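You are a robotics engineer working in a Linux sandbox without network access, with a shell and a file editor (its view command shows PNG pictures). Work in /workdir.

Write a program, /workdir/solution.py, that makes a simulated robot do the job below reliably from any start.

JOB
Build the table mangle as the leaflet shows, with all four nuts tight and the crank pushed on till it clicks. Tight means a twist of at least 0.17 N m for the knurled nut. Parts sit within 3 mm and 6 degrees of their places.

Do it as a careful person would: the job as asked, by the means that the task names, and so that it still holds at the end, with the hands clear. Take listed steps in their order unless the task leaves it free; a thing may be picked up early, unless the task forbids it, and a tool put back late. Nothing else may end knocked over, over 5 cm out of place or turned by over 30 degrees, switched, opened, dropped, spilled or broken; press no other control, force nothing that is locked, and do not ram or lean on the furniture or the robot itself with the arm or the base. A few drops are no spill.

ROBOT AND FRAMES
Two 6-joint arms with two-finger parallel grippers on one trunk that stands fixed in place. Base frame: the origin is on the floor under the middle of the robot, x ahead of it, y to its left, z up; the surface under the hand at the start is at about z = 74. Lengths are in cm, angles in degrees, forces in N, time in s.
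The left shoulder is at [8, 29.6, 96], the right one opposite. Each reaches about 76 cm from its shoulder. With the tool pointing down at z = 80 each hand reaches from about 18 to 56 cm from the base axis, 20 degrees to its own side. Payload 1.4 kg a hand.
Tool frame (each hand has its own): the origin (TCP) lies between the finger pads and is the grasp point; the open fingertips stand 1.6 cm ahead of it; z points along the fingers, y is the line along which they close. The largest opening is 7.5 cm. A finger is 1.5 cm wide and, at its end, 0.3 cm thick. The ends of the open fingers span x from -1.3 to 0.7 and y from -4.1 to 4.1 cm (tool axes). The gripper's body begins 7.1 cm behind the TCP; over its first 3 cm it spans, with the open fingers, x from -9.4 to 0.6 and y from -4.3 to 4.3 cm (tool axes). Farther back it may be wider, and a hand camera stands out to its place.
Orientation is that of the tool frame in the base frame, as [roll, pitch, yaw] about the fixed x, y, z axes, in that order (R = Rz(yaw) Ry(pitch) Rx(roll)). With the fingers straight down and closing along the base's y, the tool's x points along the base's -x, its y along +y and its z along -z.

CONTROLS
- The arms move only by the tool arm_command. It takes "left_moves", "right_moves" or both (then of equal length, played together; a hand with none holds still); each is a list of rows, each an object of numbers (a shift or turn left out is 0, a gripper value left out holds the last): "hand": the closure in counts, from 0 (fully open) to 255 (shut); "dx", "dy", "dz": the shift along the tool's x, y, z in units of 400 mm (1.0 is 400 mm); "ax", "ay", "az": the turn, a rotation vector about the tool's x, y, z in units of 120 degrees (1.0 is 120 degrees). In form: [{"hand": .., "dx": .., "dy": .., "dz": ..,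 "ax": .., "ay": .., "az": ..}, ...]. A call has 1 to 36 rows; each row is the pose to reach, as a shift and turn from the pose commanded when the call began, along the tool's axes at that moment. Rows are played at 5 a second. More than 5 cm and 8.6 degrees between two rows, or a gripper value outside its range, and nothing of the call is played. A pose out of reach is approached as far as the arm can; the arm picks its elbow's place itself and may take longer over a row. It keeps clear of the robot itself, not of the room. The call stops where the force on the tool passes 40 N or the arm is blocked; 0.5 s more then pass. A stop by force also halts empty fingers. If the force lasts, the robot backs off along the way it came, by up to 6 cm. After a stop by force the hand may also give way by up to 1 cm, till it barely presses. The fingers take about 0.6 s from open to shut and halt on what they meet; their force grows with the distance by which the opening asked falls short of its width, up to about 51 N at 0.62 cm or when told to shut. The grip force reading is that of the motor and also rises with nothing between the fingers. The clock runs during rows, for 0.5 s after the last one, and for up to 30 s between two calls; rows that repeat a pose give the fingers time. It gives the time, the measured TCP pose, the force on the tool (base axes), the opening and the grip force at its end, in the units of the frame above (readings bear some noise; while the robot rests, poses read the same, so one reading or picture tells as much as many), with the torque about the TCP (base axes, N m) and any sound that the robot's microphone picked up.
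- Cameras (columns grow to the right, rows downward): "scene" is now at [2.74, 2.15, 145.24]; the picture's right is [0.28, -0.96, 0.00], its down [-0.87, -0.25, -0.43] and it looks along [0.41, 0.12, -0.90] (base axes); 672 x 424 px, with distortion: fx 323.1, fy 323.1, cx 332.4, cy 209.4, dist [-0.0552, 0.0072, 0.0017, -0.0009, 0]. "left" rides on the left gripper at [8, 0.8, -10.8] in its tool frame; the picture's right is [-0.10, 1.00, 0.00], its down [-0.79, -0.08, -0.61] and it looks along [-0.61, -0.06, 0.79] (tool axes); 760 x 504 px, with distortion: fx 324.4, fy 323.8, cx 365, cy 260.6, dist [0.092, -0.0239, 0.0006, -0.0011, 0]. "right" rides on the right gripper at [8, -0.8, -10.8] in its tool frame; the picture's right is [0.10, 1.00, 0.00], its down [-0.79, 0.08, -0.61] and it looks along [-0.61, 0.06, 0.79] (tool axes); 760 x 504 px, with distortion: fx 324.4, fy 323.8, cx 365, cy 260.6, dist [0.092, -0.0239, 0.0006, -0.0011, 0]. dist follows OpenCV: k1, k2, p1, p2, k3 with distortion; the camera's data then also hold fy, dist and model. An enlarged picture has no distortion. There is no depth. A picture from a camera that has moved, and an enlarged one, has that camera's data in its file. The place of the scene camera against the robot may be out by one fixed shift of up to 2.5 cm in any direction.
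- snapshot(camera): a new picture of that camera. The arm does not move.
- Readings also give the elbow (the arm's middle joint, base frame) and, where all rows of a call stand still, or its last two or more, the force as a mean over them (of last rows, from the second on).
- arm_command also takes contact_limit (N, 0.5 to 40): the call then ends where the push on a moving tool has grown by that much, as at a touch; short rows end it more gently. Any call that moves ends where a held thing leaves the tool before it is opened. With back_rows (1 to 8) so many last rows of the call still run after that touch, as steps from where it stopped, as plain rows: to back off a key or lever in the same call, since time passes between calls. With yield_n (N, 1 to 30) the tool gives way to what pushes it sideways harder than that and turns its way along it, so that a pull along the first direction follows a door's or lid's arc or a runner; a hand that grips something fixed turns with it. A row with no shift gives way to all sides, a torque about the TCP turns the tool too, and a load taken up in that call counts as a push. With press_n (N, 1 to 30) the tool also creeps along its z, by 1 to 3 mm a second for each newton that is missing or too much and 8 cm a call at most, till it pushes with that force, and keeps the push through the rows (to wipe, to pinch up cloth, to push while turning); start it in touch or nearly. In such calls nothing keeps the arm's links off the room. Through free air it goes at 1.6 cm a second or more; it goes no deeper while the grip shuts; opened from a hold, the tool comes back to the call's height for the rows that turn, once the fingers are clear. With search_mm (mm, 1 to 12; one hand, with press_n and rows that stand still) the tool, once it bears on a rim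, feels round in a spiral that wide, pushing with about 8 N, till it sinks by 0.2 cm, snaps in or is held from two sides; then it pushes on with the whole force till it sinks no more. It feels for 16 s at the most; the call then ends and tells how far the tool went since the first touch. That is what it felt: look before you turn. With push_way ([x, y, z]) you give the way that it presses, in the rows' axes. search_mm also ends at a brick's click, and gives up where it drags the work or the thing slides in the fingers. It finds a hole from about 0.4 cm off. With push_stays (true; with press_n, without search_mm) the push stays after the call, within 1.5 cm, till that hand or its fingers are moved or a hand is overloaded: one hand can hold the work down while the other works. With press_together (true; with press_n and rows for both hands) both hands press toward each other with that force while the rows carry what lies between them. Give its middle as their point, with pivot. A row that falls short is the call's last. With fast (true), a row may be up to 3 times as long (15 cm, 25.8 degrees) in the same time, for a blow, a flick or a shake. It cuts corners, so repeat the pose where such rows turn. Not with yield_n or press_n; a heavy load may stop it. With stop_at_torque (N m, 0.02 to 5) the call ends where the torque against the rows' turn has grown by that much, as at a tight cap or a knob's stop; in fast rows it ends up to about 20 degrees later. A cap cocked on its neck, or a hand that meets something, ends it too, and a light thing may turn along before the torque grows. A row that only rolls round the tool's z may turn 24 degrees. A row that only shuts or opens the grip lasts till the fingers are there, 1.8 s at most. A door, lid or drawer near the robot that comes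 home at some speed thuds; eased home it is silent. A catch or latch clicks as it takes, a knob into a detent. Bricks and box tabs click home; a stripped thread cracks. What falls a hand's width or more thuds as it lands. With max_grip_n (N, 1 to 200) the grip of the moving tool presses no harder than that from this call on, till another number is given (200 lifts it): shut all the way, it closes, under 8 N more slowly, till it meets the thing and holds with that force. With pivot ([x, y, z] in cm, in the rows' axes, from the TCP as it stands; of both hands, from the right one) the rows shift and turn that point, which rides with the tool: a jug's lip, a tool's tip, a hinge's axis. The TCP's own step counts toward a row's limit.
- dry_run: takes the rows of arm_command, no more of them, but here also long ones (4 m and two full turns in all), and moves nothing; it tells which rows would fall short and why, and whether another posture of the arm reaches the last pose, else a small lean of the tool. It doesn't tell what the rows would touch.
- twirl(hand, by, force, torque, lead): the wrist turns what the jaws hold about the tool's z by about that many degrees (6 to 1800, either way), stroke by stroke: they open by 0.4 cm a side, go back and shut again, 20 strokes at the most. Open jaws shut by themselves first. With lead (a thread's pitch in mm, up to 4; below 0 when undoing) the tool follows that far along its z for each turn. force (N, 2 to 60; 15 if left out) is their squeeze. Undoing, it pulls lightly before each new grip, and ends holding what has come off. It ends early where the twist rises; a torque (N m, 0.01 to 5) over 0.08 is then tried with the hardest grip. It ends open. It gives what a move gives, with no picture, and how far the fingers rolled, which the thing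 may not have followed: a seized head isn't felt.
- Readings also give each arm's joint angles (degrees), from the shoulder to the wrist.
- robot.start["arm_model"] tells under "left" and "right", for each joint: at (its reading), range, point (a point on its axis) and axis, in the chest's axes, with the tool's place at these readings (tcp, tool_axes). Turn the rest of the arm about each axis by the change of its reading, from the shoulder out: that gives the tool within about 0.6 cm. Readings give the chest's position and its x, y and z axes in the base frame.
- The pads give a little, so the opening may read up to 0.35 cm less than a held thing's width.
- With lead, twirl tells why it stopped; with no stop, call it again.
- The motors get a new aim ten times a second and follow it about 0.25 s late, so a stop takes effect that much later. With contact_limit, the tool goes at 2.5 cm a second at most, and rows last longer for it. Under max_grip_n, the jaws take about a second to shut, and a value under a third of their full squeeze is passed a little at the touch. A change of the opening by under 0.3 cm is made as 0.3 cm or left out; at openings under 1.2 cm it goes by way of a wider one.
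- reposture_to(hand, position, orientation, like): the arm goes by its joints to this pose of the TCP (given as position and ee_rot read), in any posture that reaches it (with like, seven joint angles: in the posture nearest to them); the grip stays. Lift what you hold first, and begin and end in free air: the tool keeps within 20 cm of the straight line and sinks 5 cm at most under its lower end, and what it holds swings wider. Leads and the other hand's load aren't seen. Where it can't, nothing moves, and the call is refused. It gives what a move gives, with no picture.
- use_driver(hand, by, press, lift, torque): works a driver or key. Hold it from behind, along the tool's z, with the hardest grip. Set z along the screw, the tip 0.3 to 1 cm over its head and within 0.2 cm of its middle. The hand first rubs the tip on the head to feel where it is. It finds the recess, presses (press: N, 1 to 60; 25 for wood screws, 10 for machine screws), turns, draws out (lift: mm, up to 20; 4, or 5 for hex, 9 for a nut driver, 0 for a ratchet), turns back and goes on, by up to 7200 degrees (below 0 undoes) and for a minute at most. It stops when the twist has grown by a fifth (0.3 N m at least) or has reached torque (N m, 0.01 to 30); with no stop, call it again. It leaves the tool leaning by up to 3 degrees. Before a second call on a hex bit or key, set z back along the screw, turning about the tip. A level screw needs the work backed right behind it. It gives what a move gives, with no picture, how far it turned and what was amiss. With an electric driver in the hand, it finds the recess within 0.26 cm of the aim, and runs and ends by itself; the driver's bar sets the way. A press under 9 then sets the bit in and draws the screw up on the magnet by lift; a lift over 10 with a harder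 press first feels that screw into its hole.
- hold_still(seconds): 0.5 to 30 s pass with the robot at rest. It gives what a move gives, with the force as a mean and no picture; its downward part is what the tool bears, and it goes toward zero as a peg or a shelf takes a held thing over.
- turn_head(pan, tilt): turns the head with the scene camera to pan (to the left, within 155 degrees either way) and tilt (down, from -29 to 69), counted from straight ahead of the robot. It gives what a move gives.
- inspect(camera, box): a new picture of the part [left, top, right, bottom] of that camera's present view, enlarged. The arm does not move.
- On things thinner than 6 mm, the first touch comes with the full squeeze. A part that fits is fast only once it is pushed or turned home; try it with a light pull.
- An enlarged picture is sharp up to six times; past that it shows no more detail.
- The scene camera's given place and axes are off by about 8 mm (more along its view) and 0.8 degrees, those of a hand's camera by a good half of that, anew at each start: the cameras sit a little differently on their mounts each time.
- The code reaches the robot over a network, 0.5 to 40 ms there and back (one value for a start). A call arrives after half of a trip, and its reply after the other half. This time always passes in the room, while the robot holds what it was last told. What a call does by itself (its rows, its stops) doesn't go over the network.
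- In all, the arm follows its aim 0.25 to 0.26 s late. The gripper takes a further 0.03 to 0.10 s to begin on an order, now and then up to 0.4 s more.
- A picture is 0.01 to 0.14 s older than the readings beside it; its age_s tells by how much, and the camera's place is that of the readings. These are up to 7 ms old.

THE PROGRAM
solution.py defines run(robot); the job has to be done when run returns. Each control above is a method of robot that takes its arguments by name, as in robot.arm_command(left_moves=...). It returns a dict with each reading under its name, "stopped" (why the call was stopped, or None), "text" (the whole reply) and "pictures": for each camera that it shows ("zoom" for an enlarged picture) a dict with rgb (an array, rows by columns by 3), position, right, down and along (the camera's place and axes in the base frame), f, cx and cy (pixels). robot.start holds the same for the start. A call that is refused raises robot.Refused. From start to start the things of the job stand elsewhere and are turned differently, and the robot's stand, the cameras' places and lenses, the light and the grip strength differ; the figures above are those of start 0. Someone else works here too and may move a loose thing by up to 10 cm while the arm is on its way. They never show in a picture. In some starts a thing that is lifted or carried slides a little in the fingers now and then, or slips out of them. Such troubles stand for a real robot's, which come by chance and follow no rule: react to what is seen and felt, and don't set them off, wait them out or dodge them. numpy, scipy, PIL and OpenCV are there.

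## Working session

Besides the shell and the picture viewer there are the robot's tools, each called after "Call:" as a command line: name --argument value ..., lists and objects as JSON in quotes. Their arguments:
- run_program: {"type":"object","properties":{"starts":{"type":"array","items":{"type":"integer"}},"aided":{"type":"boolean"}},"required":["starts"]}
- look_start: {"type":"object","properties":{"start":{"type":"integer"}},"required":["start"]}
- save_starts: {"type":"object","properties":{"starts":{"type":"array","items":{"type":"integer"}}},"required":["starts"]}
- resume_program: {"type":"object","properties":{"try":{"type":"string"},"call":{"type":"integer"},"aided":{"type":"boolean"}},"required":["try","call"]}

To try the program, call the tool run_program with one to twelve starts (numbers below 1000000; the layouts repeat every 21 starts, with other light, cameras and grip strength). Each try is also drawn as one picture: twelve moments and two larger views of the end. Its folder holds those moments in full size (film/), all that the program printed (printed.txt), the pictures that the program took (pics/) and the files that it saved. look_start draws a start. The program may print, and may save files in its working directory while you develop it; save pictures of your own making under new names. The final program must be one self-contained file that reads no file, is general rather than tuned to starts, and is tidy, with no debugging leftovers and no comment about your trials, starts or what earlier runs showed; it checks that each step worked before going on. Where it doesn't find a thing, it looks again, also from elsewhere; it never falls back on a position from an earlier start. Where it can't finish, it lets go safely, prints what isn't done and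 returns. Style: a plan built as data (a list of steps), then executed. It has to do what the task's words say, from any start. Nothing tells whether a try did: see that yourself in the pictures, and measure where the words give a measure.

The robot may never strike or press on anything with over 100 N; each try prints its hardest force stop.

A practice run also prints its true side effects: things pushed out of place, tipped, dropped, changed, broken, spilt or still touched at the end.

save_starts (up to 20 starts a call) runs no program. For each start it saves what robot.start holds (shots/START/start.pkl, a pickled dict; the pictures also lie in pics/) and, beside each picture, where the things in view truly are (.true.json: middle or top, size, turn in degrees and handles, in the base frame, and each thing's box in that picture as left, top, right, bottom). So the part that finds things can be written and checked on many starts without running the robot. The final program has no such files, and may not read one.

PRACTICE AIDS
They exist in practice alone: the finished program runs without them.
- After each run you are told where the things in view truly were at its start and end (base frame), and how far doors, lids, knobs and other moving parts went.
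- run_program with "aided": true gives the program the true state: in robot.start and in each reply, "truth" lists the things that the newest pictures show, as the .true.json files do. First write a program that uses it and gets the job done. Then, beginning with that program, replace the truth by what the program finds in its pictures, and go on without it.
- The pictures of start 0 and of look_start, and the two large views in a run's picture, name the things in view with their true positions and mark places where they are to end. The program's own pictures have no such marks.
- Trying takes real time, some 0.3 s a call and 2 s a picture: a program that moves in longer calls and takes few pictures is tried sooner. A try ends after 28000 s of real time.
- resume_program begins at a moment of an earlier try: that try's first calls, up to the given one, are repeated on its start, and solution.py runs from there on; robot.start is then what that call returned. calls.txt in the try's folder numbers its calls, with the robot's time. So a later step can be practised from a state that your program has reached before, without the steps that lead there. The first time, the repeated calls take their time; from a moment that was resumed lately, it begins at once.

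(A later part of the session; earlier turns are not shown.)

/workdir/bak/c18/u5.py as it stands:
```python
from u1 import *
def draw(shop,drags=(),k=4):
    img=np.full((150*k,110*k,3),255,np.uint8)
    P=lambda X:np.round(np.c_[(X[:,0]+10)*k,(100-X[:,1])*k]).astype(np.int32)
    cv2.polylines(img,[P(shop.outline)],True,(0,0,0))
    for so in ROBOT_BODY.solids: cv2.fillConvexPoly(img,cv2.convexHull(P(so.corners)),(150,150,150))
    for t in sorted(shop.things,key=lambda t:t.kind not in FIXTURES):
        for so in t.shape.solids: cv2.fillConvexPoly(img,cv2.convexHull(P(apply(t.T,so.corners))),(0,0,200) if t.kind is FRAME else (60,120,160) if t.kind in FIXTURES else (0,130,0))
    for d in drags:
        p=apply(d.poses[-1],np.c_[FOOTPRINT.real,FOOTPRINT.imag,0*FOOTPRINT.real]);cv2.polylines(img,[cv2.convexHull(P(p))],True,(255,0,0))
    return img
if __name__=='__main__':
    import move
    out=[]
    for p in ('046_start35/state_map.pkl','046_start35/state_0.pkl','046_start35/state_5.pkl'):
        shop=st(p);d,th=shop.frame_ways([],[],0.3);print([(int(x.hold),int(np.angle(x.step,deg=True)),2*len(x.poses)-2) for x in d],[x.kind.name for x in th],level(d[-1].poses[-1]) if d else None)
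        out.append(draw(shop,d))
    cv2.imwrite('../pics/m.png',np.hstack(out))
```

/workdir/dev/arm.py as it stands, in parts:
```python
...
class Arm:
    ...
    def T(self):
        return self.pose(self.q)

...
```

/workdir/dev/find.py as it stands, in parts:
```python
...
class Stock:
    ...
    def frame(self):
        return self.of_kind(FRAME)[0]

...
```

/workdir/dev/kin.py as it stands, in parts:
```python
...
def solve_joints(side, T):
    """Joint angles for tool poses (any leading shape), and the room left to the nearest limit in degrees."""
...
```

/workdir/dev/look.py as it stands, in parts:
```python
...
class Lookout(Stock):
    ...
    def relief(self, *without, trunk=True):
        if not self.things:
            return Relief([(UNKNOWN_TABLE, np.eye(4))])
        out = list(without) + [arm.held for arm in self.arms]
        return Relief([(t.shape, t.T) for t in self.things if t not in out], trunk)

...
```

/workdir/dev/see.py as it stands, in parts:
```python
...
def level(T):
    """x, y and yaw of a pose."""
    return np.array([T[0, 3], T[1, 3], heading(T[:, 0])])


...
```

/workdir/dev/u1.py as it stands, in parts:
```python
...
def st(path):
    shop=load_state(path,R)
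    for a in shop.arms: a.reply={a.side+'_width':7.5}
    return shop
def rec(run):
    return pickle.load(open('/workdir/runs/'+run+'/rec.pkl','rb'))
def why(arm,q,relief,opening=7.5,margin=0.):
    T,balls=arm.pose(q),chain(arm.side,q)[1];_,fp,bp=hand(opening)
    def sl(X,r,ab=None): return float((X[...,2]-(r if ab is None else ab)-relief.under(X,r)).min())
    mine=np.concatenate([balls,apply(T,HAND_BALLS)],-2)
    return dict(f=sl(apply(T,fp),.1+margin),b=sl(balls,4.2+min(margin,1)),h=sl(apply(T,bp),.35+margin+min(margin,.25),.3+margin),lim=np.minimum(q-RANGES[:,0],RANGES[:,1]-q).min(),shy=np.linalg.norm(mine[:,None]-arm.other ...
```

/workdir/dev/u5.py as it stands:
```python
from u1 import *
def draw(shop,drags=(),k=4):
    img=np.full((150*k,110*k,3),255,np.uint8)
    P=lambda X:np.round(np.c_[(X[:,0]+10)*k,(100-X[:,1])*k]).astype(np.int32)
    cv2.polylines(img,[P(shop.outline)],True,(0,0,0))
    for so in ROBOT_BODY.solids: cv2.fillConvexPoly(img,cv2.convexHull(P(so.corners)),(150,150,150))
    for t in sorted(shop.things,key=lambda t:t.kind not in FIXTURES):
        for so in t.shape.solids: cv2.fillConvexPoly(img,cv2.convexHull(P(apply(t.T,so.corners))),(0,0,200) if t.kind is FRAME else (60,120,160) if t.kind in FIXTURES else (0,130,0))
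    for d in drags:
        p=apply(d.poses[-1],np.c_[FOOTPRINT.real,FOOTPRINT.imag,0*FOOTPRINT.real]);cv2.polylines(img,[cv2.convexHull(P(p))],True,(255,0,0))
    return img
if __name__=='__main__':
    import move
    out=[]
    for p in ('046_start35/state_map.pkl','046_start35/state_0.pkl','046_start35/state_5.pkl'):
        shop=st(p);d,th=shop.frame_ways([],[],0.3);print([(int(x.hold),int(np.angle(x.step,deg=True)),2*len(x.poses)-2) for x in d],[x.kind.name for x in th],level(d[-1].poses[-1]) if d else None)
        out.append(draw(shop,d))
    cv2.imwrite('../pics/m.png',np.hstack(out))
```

```bash
cd /workdir; for r in runs/052*; do awk -v r=${r: -2} '/ STEP /{s=$3" "$4" "$5" "$6} /REPLY/&&(/passed its limit/||/would meet/||/blocked/){m=$0; sub(/.*(stopped in|approached as far as the arm can:)/,"",m); print r,$1,s,"|",substr(p,1,50),"|",substr(m,1,90)} !/REPLY|TRUE|STATE| rest /{p=$0}' $r/log.txt; done; cd dev; export PYTHONPATH=.:$PYTHONPATH; sed -n 1,45p kin.py | grep -v '^$' | head -50; cat > /tmp/a.py <<'E'
from u5 import *
shop=st('052_start54/state_21.pkl')
print(level(shop.frame.T))
for a in shop.arms: print(a.side,a.T[:3,3],a.T[:3,2],a.q)
for r in rec('052_start54'):
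    if 1319<=r[0]<=1325:
        a=shop.left if r[1]=='left' else shop.right;q=solve_joints(r[1],r[3])[0]
        print(r[0],r[1],r[2][:3,3],r[3][:3,3],q,r[4],r[5],{k:round(float(v),1) for k,v in why(a,q,shop.relief(),r[6]).items()})
E
python3 /tmp/a.py
```

```text
51 c655 6 turn frame  | c652 frame grip right 14 1.58 [0.04 -0.04 0.05 0.0 |  row 27 (right hand): the arm was blocked; the commanded pose is now the measured one
51 c736 6 turn frame  | c729 frame grip right 14 1.58 [-0.02 -0.05 -0.06 0 |  row 13 (right hand): the force on the tool passed its limit at 40 N (the readings are fro
51 c806 6 turn frame  | c801 frame grip right 31 1.58 [-0.22 0.06 -0.05 -0 |  row 20 (right hand): the force on the tool passed its limit at 40 N (the readings are fro
51 c895 6 turn frame  | c892 frame grip left 42 1.58 [0.04 0.01 -0.00 -0.1 |  row 9 (left hand): the force on the tool passed its limit at 42 N (the readings are from 
51 c914 6 turn frame  | c911 frame grip left 42 1.58 [-0.17 0.01 0.12 -0.0 |  row 9 (left hand): the force on the tool passed its limit at 40 N (the readings are from 
51 c933 6 turn frame  | c930 frame grip left 42 1.58 [0.06 -0.00 -0.06 -0. |  row 8 (left hand): the force on the tool passed its limit at 40 N (the readings are from 
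54 c208 0 set_up frame  | c187 frame grip left 42 1.59 [0.01 -0.01 -0.11 0.0 |  row 12 (row 12: the arm would meet the robot's body; short by 0.4 cm and 1.0 degrees)
54 c210 0 set_up frame  | c187 frame grip left 42 1.59 [0.01 -0.01 -0.11 0.0 |  row 1 (row 1: the arm would meet the robot's body; short by 0.4 cm and 1.0 degrees)
54 c213 0 set_up frame  | c187 frame grip left 42 1.59 [0.01 -0.01 -0.11 0.0 |  row 9 (left hand): the force on the tool passed its limit at 44 N (the readings are from 
54 c1098 18 fit knurled nut | c1097 collar True 0.05 |  row 5 (row 5: the arm would meet the robot's body; short by 0.9 cm and 0.0 degrees) | sto
54 c1321 22 fit crank  | c1320 legs crank 2 14.27 left leans 30.00 30.00 [5 |  row 7 (row 7: the arm would meet the other arm; short by 0.9 cm and 3.0 degrees) | stops 
54 c1322 22 fit crank  | c1320 legs crank 2 14.27 left leans 30.00 30.00 [5 |  row 12 (right hand): the force on the tool passed its limit at 49 N (the readings are fro
54 c1323 22 fit crank  | c1322 TROUBLE the right arm was stopped: stopped i |  row 4 (right hand): the force on the tool passed its limit at 45 N (the readings are from
58 c257 3 fit wooden bearing | c256 seat 2.20 10.34 23.68 |  row 1 (row 1: the arm would meet the robot's body; short by 0.6 cm and 0.0 degrees)
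63 c204 0 set_up frame  | c197 frame grip left 0 1.58 [-0.06 0.14 -0.03 0.03 |  row 6 (row 6: the arm would meet the robot's body; short by 0.3 cm and 0.0 degrees)
63 c206 0 set_up frame  | c197 frame grip left 0 1.58 [-0.06 0.14 -0.03 0.03 |  row 1 (row 1: the arm would meet the robot's body; short by 0.8 cm and 2.0 degrees)
63 c223 0 set_up frame  | c222 frame grip left 14 1.58 [-0.08 0.14 -0.05 -0. |  row 14 (left hand): the arm was blocked; the commanded pose is now the measured one
63 c240 0 set_up frame  | c239 frame grip left 0 1.61 [-0.05 0.11 -0.04 -0.4 |  row 12 (row 12: the arm would meet the robot's body; short by 1.1 cm and 3.0 degrees) | s
63 c242 0 set_up frame  | c239 frame grip left 0 1.61 [-0.05 0.11 -0.04 -0.4 |  row 5 (row 5: the arm would meet the robot's body; short by 0.3 cm and 1.0 degrees) | sto
63 c244 0 set_up frame  | c239 frame grip left 0 1.61 [-0.05 0.11 -0.04 -0.4 |  row 3 (row 3: the arm would meet the robot's body; short by 0.3 cm and 0.0 degrees) | sto
63 c286 0 set_up frame  | c281 frame grip left 0 1.61 [-0.01 0.16 0.01 -0.40 |  row 4 (row 4: the arm would meet the robot's body; short by 0.3 cm and 0.0 degrees) | sto
63 c288 0 set_up frame  | c281 frame grip left 0 1.61 [-0.01 0.16 0.01 -0.40 |  row 3 (row 3: the arm would meet the robot's body; short by 0.3 cm and 0.0 degrees) | sto
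63 c356 0 set_up frame  | c347 frame grip left 5 1.98 [-0.14 0.16 -0.04 -0.0 |  row 7 (left hand): the force on the tool passed its limit at 40 N (the readings are from 
69 c244 0 set_up frame  | c241 frame grip left 42 1.60 [-0.03 -0.06 -0.09 -0 |  row 10 (left hand): the force on the tool passed its limit at 40 N (the readings are from
69 c350 0 set_up frame  | c347 frame grip left 42 1.60 [-0.11 -0.01 0.07 -0. |  row 12 (row 12: the arm would meet the robot's body; short by 0.3 cm and 1.0 degrees) | s
69 c355 0 set_up frame  | c347 frame grip left 42 1.60 [-0.11 -0.01 0.07 -0. |  row 5 (left hand): the force on the tool passed its limit at 45 N (the readings are from 
69 c369 0 set_up frame  | c368 frame grip left 42 1.60 [-0.03 0.03 0.02 -0.0 |  row 6 (row 6: the arm would meet the robot's body; short by 0.4 cm and 1.0 degrees) | sto
69 c371 0 set_up frame  | c368 frame grip left 42 1.60 [-0.03 0.03 0.02 -0.0 |  row 6 (row 6: the arm would meet the robot's body; short by 0.3 cm and 2.0 degrees) | sto
69 c373 0 set_up frame  | c368 frame grip left 42 1.60 [-0.03 0.03 0.02 -0.0 |  row 1 (row 1: the arm would meet the robot's body; short by 0.6 cm and 1.0 degrees) | sto
69 c375 0 set_up frame  | c368 frame grip left 42 1.60 [-0.03 0.03 0.02 -0.0 |  row 13 (left hand): the force on the tool passed its limit at 43 N (the readings are from
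from geo import *
# ---------------------------------------------------------------- the arms
SIDES = {'left': 1, 'right': -1}
RANGES = np.array([[-148, 173], [-88, 118], [2, 175], [-88, 88], [2, 178], [-118, 118]], float)
UPPER_ARM, FOREARM, WRIST = 26.4, math.hypot(24.5, 6), 7.4
TOOL_DOWN = pose(np.diag([-1., 1, -1]))
FULL_OPENING, TIP = 7.5, 1.55
# Cross sections of a finger: z, back edge x, inner and outer y counted from the pad.
FINGER = [(1.47, -0.1, 0, 0.2), (1.45, -0.39, 0, 0.25), (0.6, -1.19, 0, 0.39), (-0.4, -2.04, 0, 0.58),
          (-1.4, -2.87, 0, 0.81), (-2.2, -3.66, 0.1, 1.12), (-3.1, -4.5, 0.15, 1.52), (-4.2, -5.91, 0.25, 1.98),
          (-5.1, -8.2, 0.29, 2.34)]
FINGER_FRONT = 0.64
def foot(side):
    """Where the arm's first axis stands, at the shoulder's height."""
    return np.array([6., 30 * SIDES[side], 96])
def tool(yaw=0., lean=0., roll=0., at=(0, 0, 0)):
    """Tool pose: fingers down, leaned forward about the closing line, rolled sideways, then yawed."""
    return shift(*at) @ turn_z(yaw) @ turn_y(-lean) @ turn_x(roll) @ TOOL_DOWN
def spin(axis, angle):
    R = np.zeros(np.shape(angle) + (3, 3))
    i, j = (axis + 1) % 3, (axis + 2) % 3
    R[..., axis, axis] = 1
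    R[..., i, i] = R[..., j, j] = np.cos(angle)
    R[..., j, i] = np.sin(angle)
    R[..., i, j] = -R[..., j, i]
    return R
def chain(side, q):
    """Tool poses for joint angles in degrees (any leading shape), and centres of balls that wrap the arm."""
    s, a = SIDES[side], np.radians(q)
    base = spin(2, -s * a[..., 0])
    upper = base @ spin(1, a[..., 1])
    fore = upper @ spin(1, a[..., 2])
    wrist = fore @ spin(1, a[..., 3])
    R = wrist @ spin(0, -s * a[..., 4]) @ spin(1, a[..., 5]) @ np.array([[1., 0, 0], [0, 0, -s], [0, s, 0]])
    elbow = foot(side) + 2 * base[..., 0] + UPPER_ARM * upper[..., 2]
[  35.18   20.25 -106.35]
left [ 20.85  44.58 101.1 ] [ 0.1   0.09 -0.99] [-48.5  -14.33 107.86  72.86  89.5   -5.35]
right [27.43 18.3  87.86] [ 0.1   0.34 -0.93] [67.97 50.37 53.23 50.14 88.59 -3.25]
1322 right [ 20.28 -46.28 101.38] [27.27 17.75 90.74] [57.51 31.76 92.09 12.44 62.56  0.66] [-14.5   5.7  -3.8] [ 0.58 -1.42  0.11] {'f': -6.4, 'b': 4.4, 'h': -3.6, 'lim': 60.6, 'shy': 32.8}
1323 right [27.29 17.61 98.75] [24.52 18.09 91.02] [59.45 32.04 90.48 16.41 58.91 -1.44] [-13.7   8.8  -6.7] [-0.35 -0.66  0.38] {'f': -3.0, 'b': 4.7, 'h': -2.4, 'lim': 56.9, 'shy': 31.1}
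1324 right [24.54 17.99 97.02] [27.09 17.68 97.05] [58.55 28.38 81.37 27.57 65.77  0.93] [ 1.7  1.9 -1.7] [ 0.01  0.01 -0.01] {'f': 0.6, 'b': 11.2, 'h': 3.0, 'lim': 60.4, 'shy': 30.6}
```

```bash
cd /workdir/dev && wc -l geo.py kin.py parts.py space.py arm.py see.py find.py look.py shop.py move.py job.py && cat arm.py
```

```text
   519 geo.py
   106 kin.py
   192 parts.py
   109 space.py
   369 arm.py
   324 see.py
   146 find.py
   242 look.py
   345 shop.py
   445 move.py
   589 job.py
  3386 total
from space import *
from functools import lru_cache, reduce
from scipy.optimize import least_squares

# ---------------------------------------------------------------- driving an arm

JOINT_PACE = np.array([1.5, 1.5, 1.5, 2.5, 3., 5.])
JOINT_SPREAD = np.array([12., 18, 20, 25, 20, 30])
JOINT_STIFFNESS = np.array([320., 320, 320, 15, 15, 10])
# The errors of the left arm: joint offsets, sag of four joints, shift and turn of the tool, shift and turn of the foot.
# The offsets of the wrist's three joints come with a move of the foot that keeps the fingertips near their readings.
ERROR_MEAN = np.array([0.05, 0.47, 0.13, 0, 0, 0, 0.38, 0.27, 0.69, -0.52, 0.04, 0, -0.11, -0.07, -0.11, 0, 0.23, 0.11, 0, 0, -0.72, -0.06])
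ERROR_SPREAD = np.r_[[0.08] * 3, 2.4, 1.7, 2.1, [0.15] * 4, [0.06] * 3, 0.15, 0.15, 0.3, [0.06] * 6]
ERROR_COUPLING = np.c_[np.zeros((3, 16)), [(0.39, -0.01, -0.07, 0.01, -0.01, 0), (-0.02, -0.13, -0.02, -0.04, -0.03, -0.25),
                                           (0, 0.07, 0, 0, 0, -0.02)]]
ERROR_SIGNS = {side: np.r_[[1] * 10, [1, sign, 1, sign, 1, sign] * 2] for side, sign in SIDES.items()}


class Trouble(Exception):
    """Something did not work out; the step may be tried again."""


class NoGrip(Trouble):
    """A thing lies where no hand can take it."""


class Astray(Trouble):
    """The frame does not stand where the map has it."""


def reading_pose(reply, side):
    R = Rotation.from_euler('xyz', reply[side + '_ee_rot'], degrees=True).as_matrix()
    return pose(R, reply[side + '_position'])


HAND_EXTRAS = Shape([box(-10, -7.3, -1.5, 1.5, -11.5, -8.6), box(-4.4, 8, -0.9, 0.9, -12.6, -11.2),
                     box(-1.15, 1.15, -2.1, 2.1, -1.15, 1.15).moved(shift(8.8, 0, -11.8) @ turn_y(-37.7)),
                     cone(2, (-4.4, 0), 2.8, 2.8, -14, -8.6, n=12)])


@lru_cache(None)
def _hand(tenths):
    solids = fingers(tenths / 10)
    whole = Shape(solids, spacing=0.12)
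    sharp = (whole.points[:, 2] > -5) & (whole.points[:, [0, 2]].max(1) > -3)
    rest = np.vstack([skin(solids[-1:] + HAND_EXTRAS.solids, 1.4), HAND_EXTRAS.solids[2].corners])
    return Shape(solids, layout=tuple(a[sharp] for a in whole.layout), doubt=0.04), finger_skin(tenths / 10), rest


def hand(opening):
    """The hand's shape, and points on its fingers and on the rest of it."""
    return _hand(int(round(opening * 10)))


class Arm:
    """One arm with its camera. Poses are true ones: the readings corrected by the arm's fitted errors."""

    def __init__(self, robot, side):
        self.robot, self.side, self.reply = robot, side, robot.start
        self.commanded = self.measured = reading_pose(self.reply, side)
        self.camera = robot.start['pictures'][side]
        self.given_mount = self.mount = inv(self.measured) @ View(self.camera).T
        self.errors, self.sag = ERROR_MEAN * ERROR_SIGNS[side], np.zeros(6)
        self.held = self.grip = self.width = self.in_hand = self.destination = self.other = self.tint = None
        self.rng, self.shunned, self.clicked = np.random.default_rng(0), [], False

    def __getitem__(self, name):
        return self.reply[f'{self.side}_{name}']

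    @property
    def q(self):
        return solve_joints(self.side, self.measured)[0]

    @property
    def T(self):
        return self.pose(self.q)

    @property
    def aim(self):
        """Where the tool has been told to be."""
        return self.pose(solve_joints(self.side, self.commanded)[0])

    @property
    def opening(self):
        return min(FULL_OPENING, max(0., self['width']))

    def slack(self, q, errors):
        """How far the joints truly stand from their readings."""
        fore, wrist = np.radians(q[..., 1] + q[..., 2]), np.radians(q[..., 1:4].sum(-1))
        hand_out, swing = np.sin(wrist) * np.sin(np.radians(q[..., 4])), np.cos(wrist) * np.cos(np.radians(q[..., 4]))
        none = 0 * fore
        loads = np.stack([none, np.sin(np.radians(q[..., 1])), np.sin(fore), hand_out, swing, none], -1)
        return errors[:6] + loads * np.r_[0, errors[6:10], 0]

    def ends(self, errors):
        """How the whole arm is moved at its foot, and the tool at its end."""
        tool_move, foot_move = (twist(np.r_[e[:3], np.radians(e[3:])]) for e in (errors[10:16], errors[16:]))
        return shift(*foot(self.side)) @ foot_move @ shift(*-foot(self.side)), tool_move

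    def pose(self, q, errors=None):
        e = self.errors if errors is None else errors
        foot_move, tool_move = self.ends(e)
        return foot_move @ chain(self.side, q + self.slack(q, e))[0] @ tool_move

    def joints(self, T):
        """The readings that put the tool at these poses, and the room left to the limits."""
        e, (foot_move, tool_move) = self.errors, self.ends(self.errors)
        true, room = solve_joints(self.side, inv(foot_move) @ T @ inv(tool_move))
        q = true - self.slack(true - self.slack(true, e), e)
        bend = np.radians(q[..., 2]) - math.atan2(6, 24.5)
        stretch = np.where(true[..., 2] > 13.8, np.degrees(bend) / 2.5, room)
        return q, np.minimum(np.minimum(q - RANGES[:, 0], RANGES[:, 1] - q).min(-1), stretch)

    def free(self, q, relief, opening, margin=0., load=None, shy=True):
        """Whether the arm, with a load given by points in the tool's frame, is clear at these joint angles."""
        T, balls = self.pose(q), chain(self.side, q)[1]
        _, finger_points, body_points = hand(opening)
        ok = (relief.clear(apply(T, finger_points), 0.1 + margin) & relief.clear(balls, 4.2 + min(margin, 1.)) &
              relief.clear(apply(T, body_points), 0.35 + margin + min(margin, 0.25), 0.3 + margin) &
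              (np.minimum(q - RANGES[:, 0], RANGES[:, 1] - q).min(-1) > 1.5))
        if load is not None:
            ok &= relief.clear(apply(T, load), max(0.2, margin), margin)
        if shy:
            mine = np.concatenate([balls, apply(T, HAND_BALLS)], -2)
            ok &= np.linalg.norm(mine[..., None, :] - self.other.balls(), axis=-1).min((-1, -2)) > 11
        return ok

    def shuns(self, T):
        """How often the arm has failed near each of some poses."""
        return sum(np.linalg.norm((T - U)[..., :3, :] * (7, 7, 7, 1), axis=(-1, -2)) < 4 for U in self.shunned)

    def balls(self):
        T, balls = chain(self.side, self.q)
        return np.vstack([balls, apply(T, HAND_BALLS)])

    def bulk(self, spare):
        """The arm and its hand as things that may be in a camera's way."""
        T, balls = chain(self.side, self.q)
        joints = [foot(self.side), balls[0], balls[5], balls[1], balls[2], apply(T, (-4.4, 0, -12))]
        links = [tube(a - 2 * unit(b - a), b + 2 * unit(b - a), 3.2) for a, b in [*zip(joints, joints[1:]), (balls[2], balls[4])]]
        return [(Shape(links), np.eye(4), spare), (hand(self.opening)[0], self.T, 0.15), (HAND_EXTRAS, self.T, 0.15)]

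    def take_reply(self, reply):
        for arm in (self, self.other):
            arm.reply, arm.measured = reply, reading_pose(reply, arm.side)
            arm.clicked |= 'snap' in reply['text'] or 'click' in reply['text']
        return reply

    def play(self, commands, closure=None, **options):
        """Plays commanded poses as rows. Returns why the arm stopped, or None."""
        while len(commands):
            steps = untwist(inv(self.commanded) @ commands[:36])
            steps = np.c_[steps[:, :3] / 40, np.degrees(steps[:, 3:]) / 120]
            n = int(np.argmax(np.r_[np.maximum(np.abs(steps[:, :3]).max(1), np.linalg.norm(steps[:, 3:], axis=1)), 2] > 1))
            rows = [dict(zip(('dx', 'dy', 'dz', 'ax', 'ay', 'az'), map(float, step))) for step in steps[:n]]
            if closure is not None:
                rows[0]['hand'] = closure
            stopped = self.take_reply(self.robot.arm_command(**{self.side + '_moves': rows}, **options))['stopped']
            self.commanded, commands = (self.measured, []) if stopped else (commands[n - 1], commands[n:])
            if stopped:
                return stopped
        return None

    def rest(self):
        """Waits till the arm has stopped swaying."""
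        for count in range(6):
            before = self.measured
            self.take_reply(self.robot.hold_still(seconds=0.5))
            trace('rest', count, gap(before, self.measured)) if gap(before, self.measured)[0] > 0.08 else 0  #DEV
            if gap(before, self.measured)[0] < 0.08:
                break

    def settle(self):
        """After a move through free air, a command that the arm did not follow has been cut short by the robot."""
        self.rest()
        distance, angle = gap(self.commanded, self.measured)
        if (distance > 0.5 or angle > 2) and (self.held is None or self.held.kind.small):
            self.commanded = self.measured
        self.sag = np.zeros(6)
        self.learn_sag()

    def glide(self, goals, step=1.5, **options):
        """Straight lines through some poses. Returns why the arm stopped, or None."""
        stops = [self.aim] + list(np.reshape(goals, (-1, 4, 4)))
        q, room = self.joints(np.concatenate([between(a, b, step, 3 * step if step < 2 else 8) for a, b in zip(stops, stops[1:])]))
        if room.min() < 0:
            raise Trouble('a straight move leaves the reach of the arm')
        return self.play(chain(self.side, q)[0], **options)

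    def move(self, goals, step=1.5, **options):
        stopped = self.glide(goals, step, **options)
        if stopped:
            raise Trouble(f'the {self.side} arm was stopped: {stopped}')

    def withdraw(self, T, step=1.):
        """Moves straight toward a pose, as far as the arm reaches."""
        way = between(self.aim, T, 0.5)
        count = np.argmin(np.r_[self.joints(way)[1] > 0.5, False])
        if count:
            self.move(way[count - 1], step)

    def sweep_through(self, poses, closure=None, **options):
        """Works the fingers where the tool stands, then plays poses as rows. Returns why the arm stopped, or None."""
        return self.play(np.array([self.commanded, *chain(self.side, self.joints(np.array(poses))[0])[0]]), closure, **options)

    def reach(self, T, step=1.):
        """A short straight move through free air that allows for the arm's sag."""
        self.move([T @ inv(twist(self.sag))] * 2, step)
        self.rest()
        self.check_arrival()
        self.learn_sag()

    def check_arrival(self):
        """Raises Trouble if the robot has held the tool back from a pose in free air."""
        if gap(self.commanded, self.measured)[0] > (0.7 if self.held is None or self.held.kind.small else 2.5):
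            self.shunned.append(self.aim)
            self.commanded = self.measured
            raise Trouble(f'the {self.side} arm does not get where it is sent')

    def feel(self, T, step=0.5, limit=16.):
        """A slow straight move that ends at a touch. Returns whether it went all the way."""
        return not self.glide([T @ inv(twist(self.sag))] * 2, step, contact_limit=limit)

    def strain(self, T, force):
        """How far the joints give, in degrees, when the tool pushes with some force at a pose."""
        q = self.joints(T)[0][..., None, :]
        levers = (chain(self.side, q + np.eye(6) / 2)[0] - chain(self.side, q - np.eye(6) / 2)[0])[..., :3, 3]
        return np.degrees(np.degrees(levers @ force) / 100 / JOINT_STIFFNESS)

    def push(self, T, *forces):
        """Holds the tool at a pose while it pushes with one force after another. Returns why it stopped, or None."""
        q = self.joints(T)[0]
        stops = [solve_joints(self.side, self.commanded)[0]] + [q + self.strain(T, force) for force in forces]
        rows = np.vstack([line_of(a, b, (0.3, 0.3, 0.3, 2, 2, 2))[1:] for a, b in zip(stops, stops[1:])] + [stops[-1]] * 2)
        return self.play(chain(self.side, rows)[0])

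    def learn_sag(self):
        excess = untwist(inv(self.aim) @ self.T) - self.sag
        size = np.linalg.norm(excess[:3]) + 15 * np.linalg.norm(excess[3:])
        self.sag = self.sag + excess * size ** 2 / (size ** 2 + 0.3 ** 2)

    def travel(self, T, relief, opening=None):
        """Goes to a pose round everything on the table."""
        load = None if self.held is None else apply(self.in_hand, self.held.kind.skin)
        if not self.free(solve_joints(self.side, self.commanded)[0], relief, self.opening, 0., load, shy=False):
            self.back_off(relief)
        goal, room = self.joints(T)
        start = solve_joints(self.side, self.commanded)[0]
        closing = [] if opening is None else np.arange(opening, self.opening - 0.5)
        if len(closing) and all(self.free(start, relief, width, 0.6, shy=False) for width in closing):
            self.open(opening)
        width = self.opening if opening is None else max(opening, self.opening)
        ends = np.array([start, goal])
        for margin in (2., 1.2, 0.6, 0.3, 0.):
            if room > 0 and self.free(ends, relief, width, margin, load)[int(not margin):].all():
                route = find_route(start, goal, lambda q: self.free(q, relief, width, margin, load),
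                                   JOINT_PACE, JOINT_SPREAD, self.rng, 150)
                if route:
                    break
        else:
            raise Trouble(f'no free way for the {self.side} arm')
        step, commands = 3.5 if self.held is None else 2.2, []
        for a, b in zip(route, route[1:]):
            fine = chain(self.side, line_of(a, b, 1.))[0]
            steps = np.array([gap(p, q) for p, q in zip(fine, fine[1:])]) / (step, 7.)
            n = max(1, math.ceil(steps.max() * len(steps)))
            commands += list(chain(self.side, np.linspace(a, b, n + 1)[list(range(1, n + 1)) + [n]])[0])
        stopped = self.play(np.array(commands), None if opening is None else closure_for(opening))
        if stopped:
            raise Trouble(f'the {self.side} arm was stopped: {stopped}')
        self.settle()

    def back_off(self, relief):
        """Draws the tool out of whatever it is close to, by the shortest straight way that ends in free air."""
        load = None if self.held is None else apply(self.in_hand, self.held.kind.skin)
        self.commanded, T = self.measured, self.T
        ways = unit([(0, 0, 1), (0, 0, 1) - T[:3, 2], -T[:3, 2], (0, 0, 1) + unit(foot(self.side) - T[:3, 3])])
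        goals = np.array([shift(*way * length) @ T for length in np.arange(0, 14) for way in ways])
        q, room = self.joints(goals)
        ok = (room > 0) & self.free(q, relief, self.opening, 0.6, load, shy=False)
        if ok.any() and not ok[0]:
            self.move(goals[np.argmax(ok)], 1.)

    def open(self, opening):
        self.play(np.array([self.commanded] * 2), closure_for(opening))

    def close(self):
        self.play(np.array([self.commanded] * 4), 255, max_grip_n=200)

    def look(self, points=None, spare=1., area=None):
        """An enlarged picture that shows some points or an area of the camera's picture, or else all of it."""
        if points is not None:
            area = picture_box(self.camera, apply(inv(self.T @ self.mount), points), spare)
        area = area or [0, 0, *self.camera['rgb'].shape[1::-1]]
        picture = self.robot.inspect(camera=self.side, box=area)['pictures']['zoom']
        view = View(picture)
        self.measured = view.T @ inv(self.given_mount)
        view.q, view.tool = self.q, self.T
        view.T, view.cover = view.tool @ self.mount, [(hand(self.opening)[0], view.tool, 0.12), (ROBOT_BODY, np.eye(4), 0.2)]
        return view

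    def find_mount(self):
        """Fits the camera's place on the hand to the outlines of the fingers."""
        sights = []
        for opening in (2.5, FULL_OPENING):
            self.open(opening)
            view = self.look(area=[130, 150, 600, 462])
            view.T = self.given_mount
            sights.append((view, hand(self.opening)[0]))
        hold = stiffness((0.25, 0.25, 0.5), 0.3, self.given_mount)
        slack = hold / 30
        view, shape = sights[-1]
        starts = [shift(*self.given_mount[:3, :3] @ (a, b, 0)) for a in (-0.4, 0, 0.4) for b in (-0.4, 0, 0.4)]
        fits = [fit_pose([view], shape, T, (0.6, 0.4, 0.2), (np.eye(4), hold))[0] for T in starts]
        T = max(fits, key=lambda T: edge_score([view], shape, T, 0.04))
        for reach in (0.2, 0.1, 0.06):
            outlines = [(view, shape, *in_sight(view, shape, T, most=900)) for view, shape in sights]
            traces = [Trace(view, shape, T, reach, (index[rim], rim[rim])) for view, shape, index, rim in outlines]
            for _ in range(4):
                information, pull = slack, slack @ untwist(inv(T))
                for H, g in (t.equations(T, 0.3) for t in traces):
                    information, pull = information + H, pull + g
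                T = T @ twist(np.linalg.solve(information, pull))
        self.mount = inv(T) @ self.given_mount


HAND_BALLS = np.array([[0., 0, -1], [-6, 0, -6], [-1, 0, -6], [6.5, 0, -11], [-4.4, 0, -12]])


def closure_for(opening):
    return int(round(255 * (1 - min(opening, FULL_OPENING) / FULL_OPENING)))


def picture_box(camera, Y, spare):
    """The part of a camera's picture that shows points given in its frame, with some centimetres to spare."""
    Y = Y[Y[:, 2] > 1] if (Y[:, 2] > 1).any() else np.array([[0., 0, 1]])
    size = np.array(camera['rgb'].shape[1::-1], float)
    xy = (Y[:, :2] / Y[:, 2:]).clip(-1.3, 1.3)
    r2 = (xy ** 2).sum(1, keepdims=True)
    uv = xy * (1 + r2 * (camera['dist'][0] + r2 * camera['dist'][1])) * camera['f'] + (camera['cx'], camera['cy'])
    border = spare * camera['f'] / Y[:, 2:]
    lo, hi = (uv - border).min(0).clip(0, size), (uv + border).max(0).clip(0, size)
    half = size / 2 * np.clip(((hi - lo) / size).max(), 1 / 6, 1)
    middle = ((lo + hi) / 2).clip(half, size - half)
    return [int(v) for v in np.round(np.r_[middle - half, middle + half])]


def fit_errors(arms, sightings):
    """Fits the arms' errors to sightings, and returns the shift and turn of the map that goes with them.

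    A sighting is (arm, joint angles, pose of the tool on the map, root of its information)."""
    n = len(ERROR_SPREAD)
    groups = [(k, arm, *map(np.array, list(zip(*own))[1:]))
              for k, arm in enumerate(arms) for own in [[s for s in sightings if s[0] is arm]] if own]

    def correction(x):
        return shift(40 + x[-3], x[-2]) @ turn_z(x[-1]) @ shift(-40)

    def misfits(x):
        errors = x[:2 * n].reshape(2, n) * [ERROR_SIGNS[arm.side] for arm in arms] - ERROR_MEAN
        out = [((errors - errors[:, 3:6] @ ERROR_COUPLING) / ERROR_SPREAD).ravel(), x[2 * n:] / (3, 3, 1)]
        for k, arm, q, seen, roots in groups:
            e = (roots @ untwist(inv(correction(x) @ seen) @ arm.pose(q, x[k * n:k * n + n]))[..., None])[..., 0]
            out.append((e / (1 + (e ** 2).mean(1, keepdims=True) / 4) ** 0.35).ravel())
        return np.concatenate(out)

    x = least_squares(misfits, np.r_[arms[0].errors, arms[1].errors, 0, 0, 0], x_scale='jac', max_nfev=40).x
    arms[0].errors, arms[1].errors = x[:n], x[n:2 * n]
    return correction(x)
```

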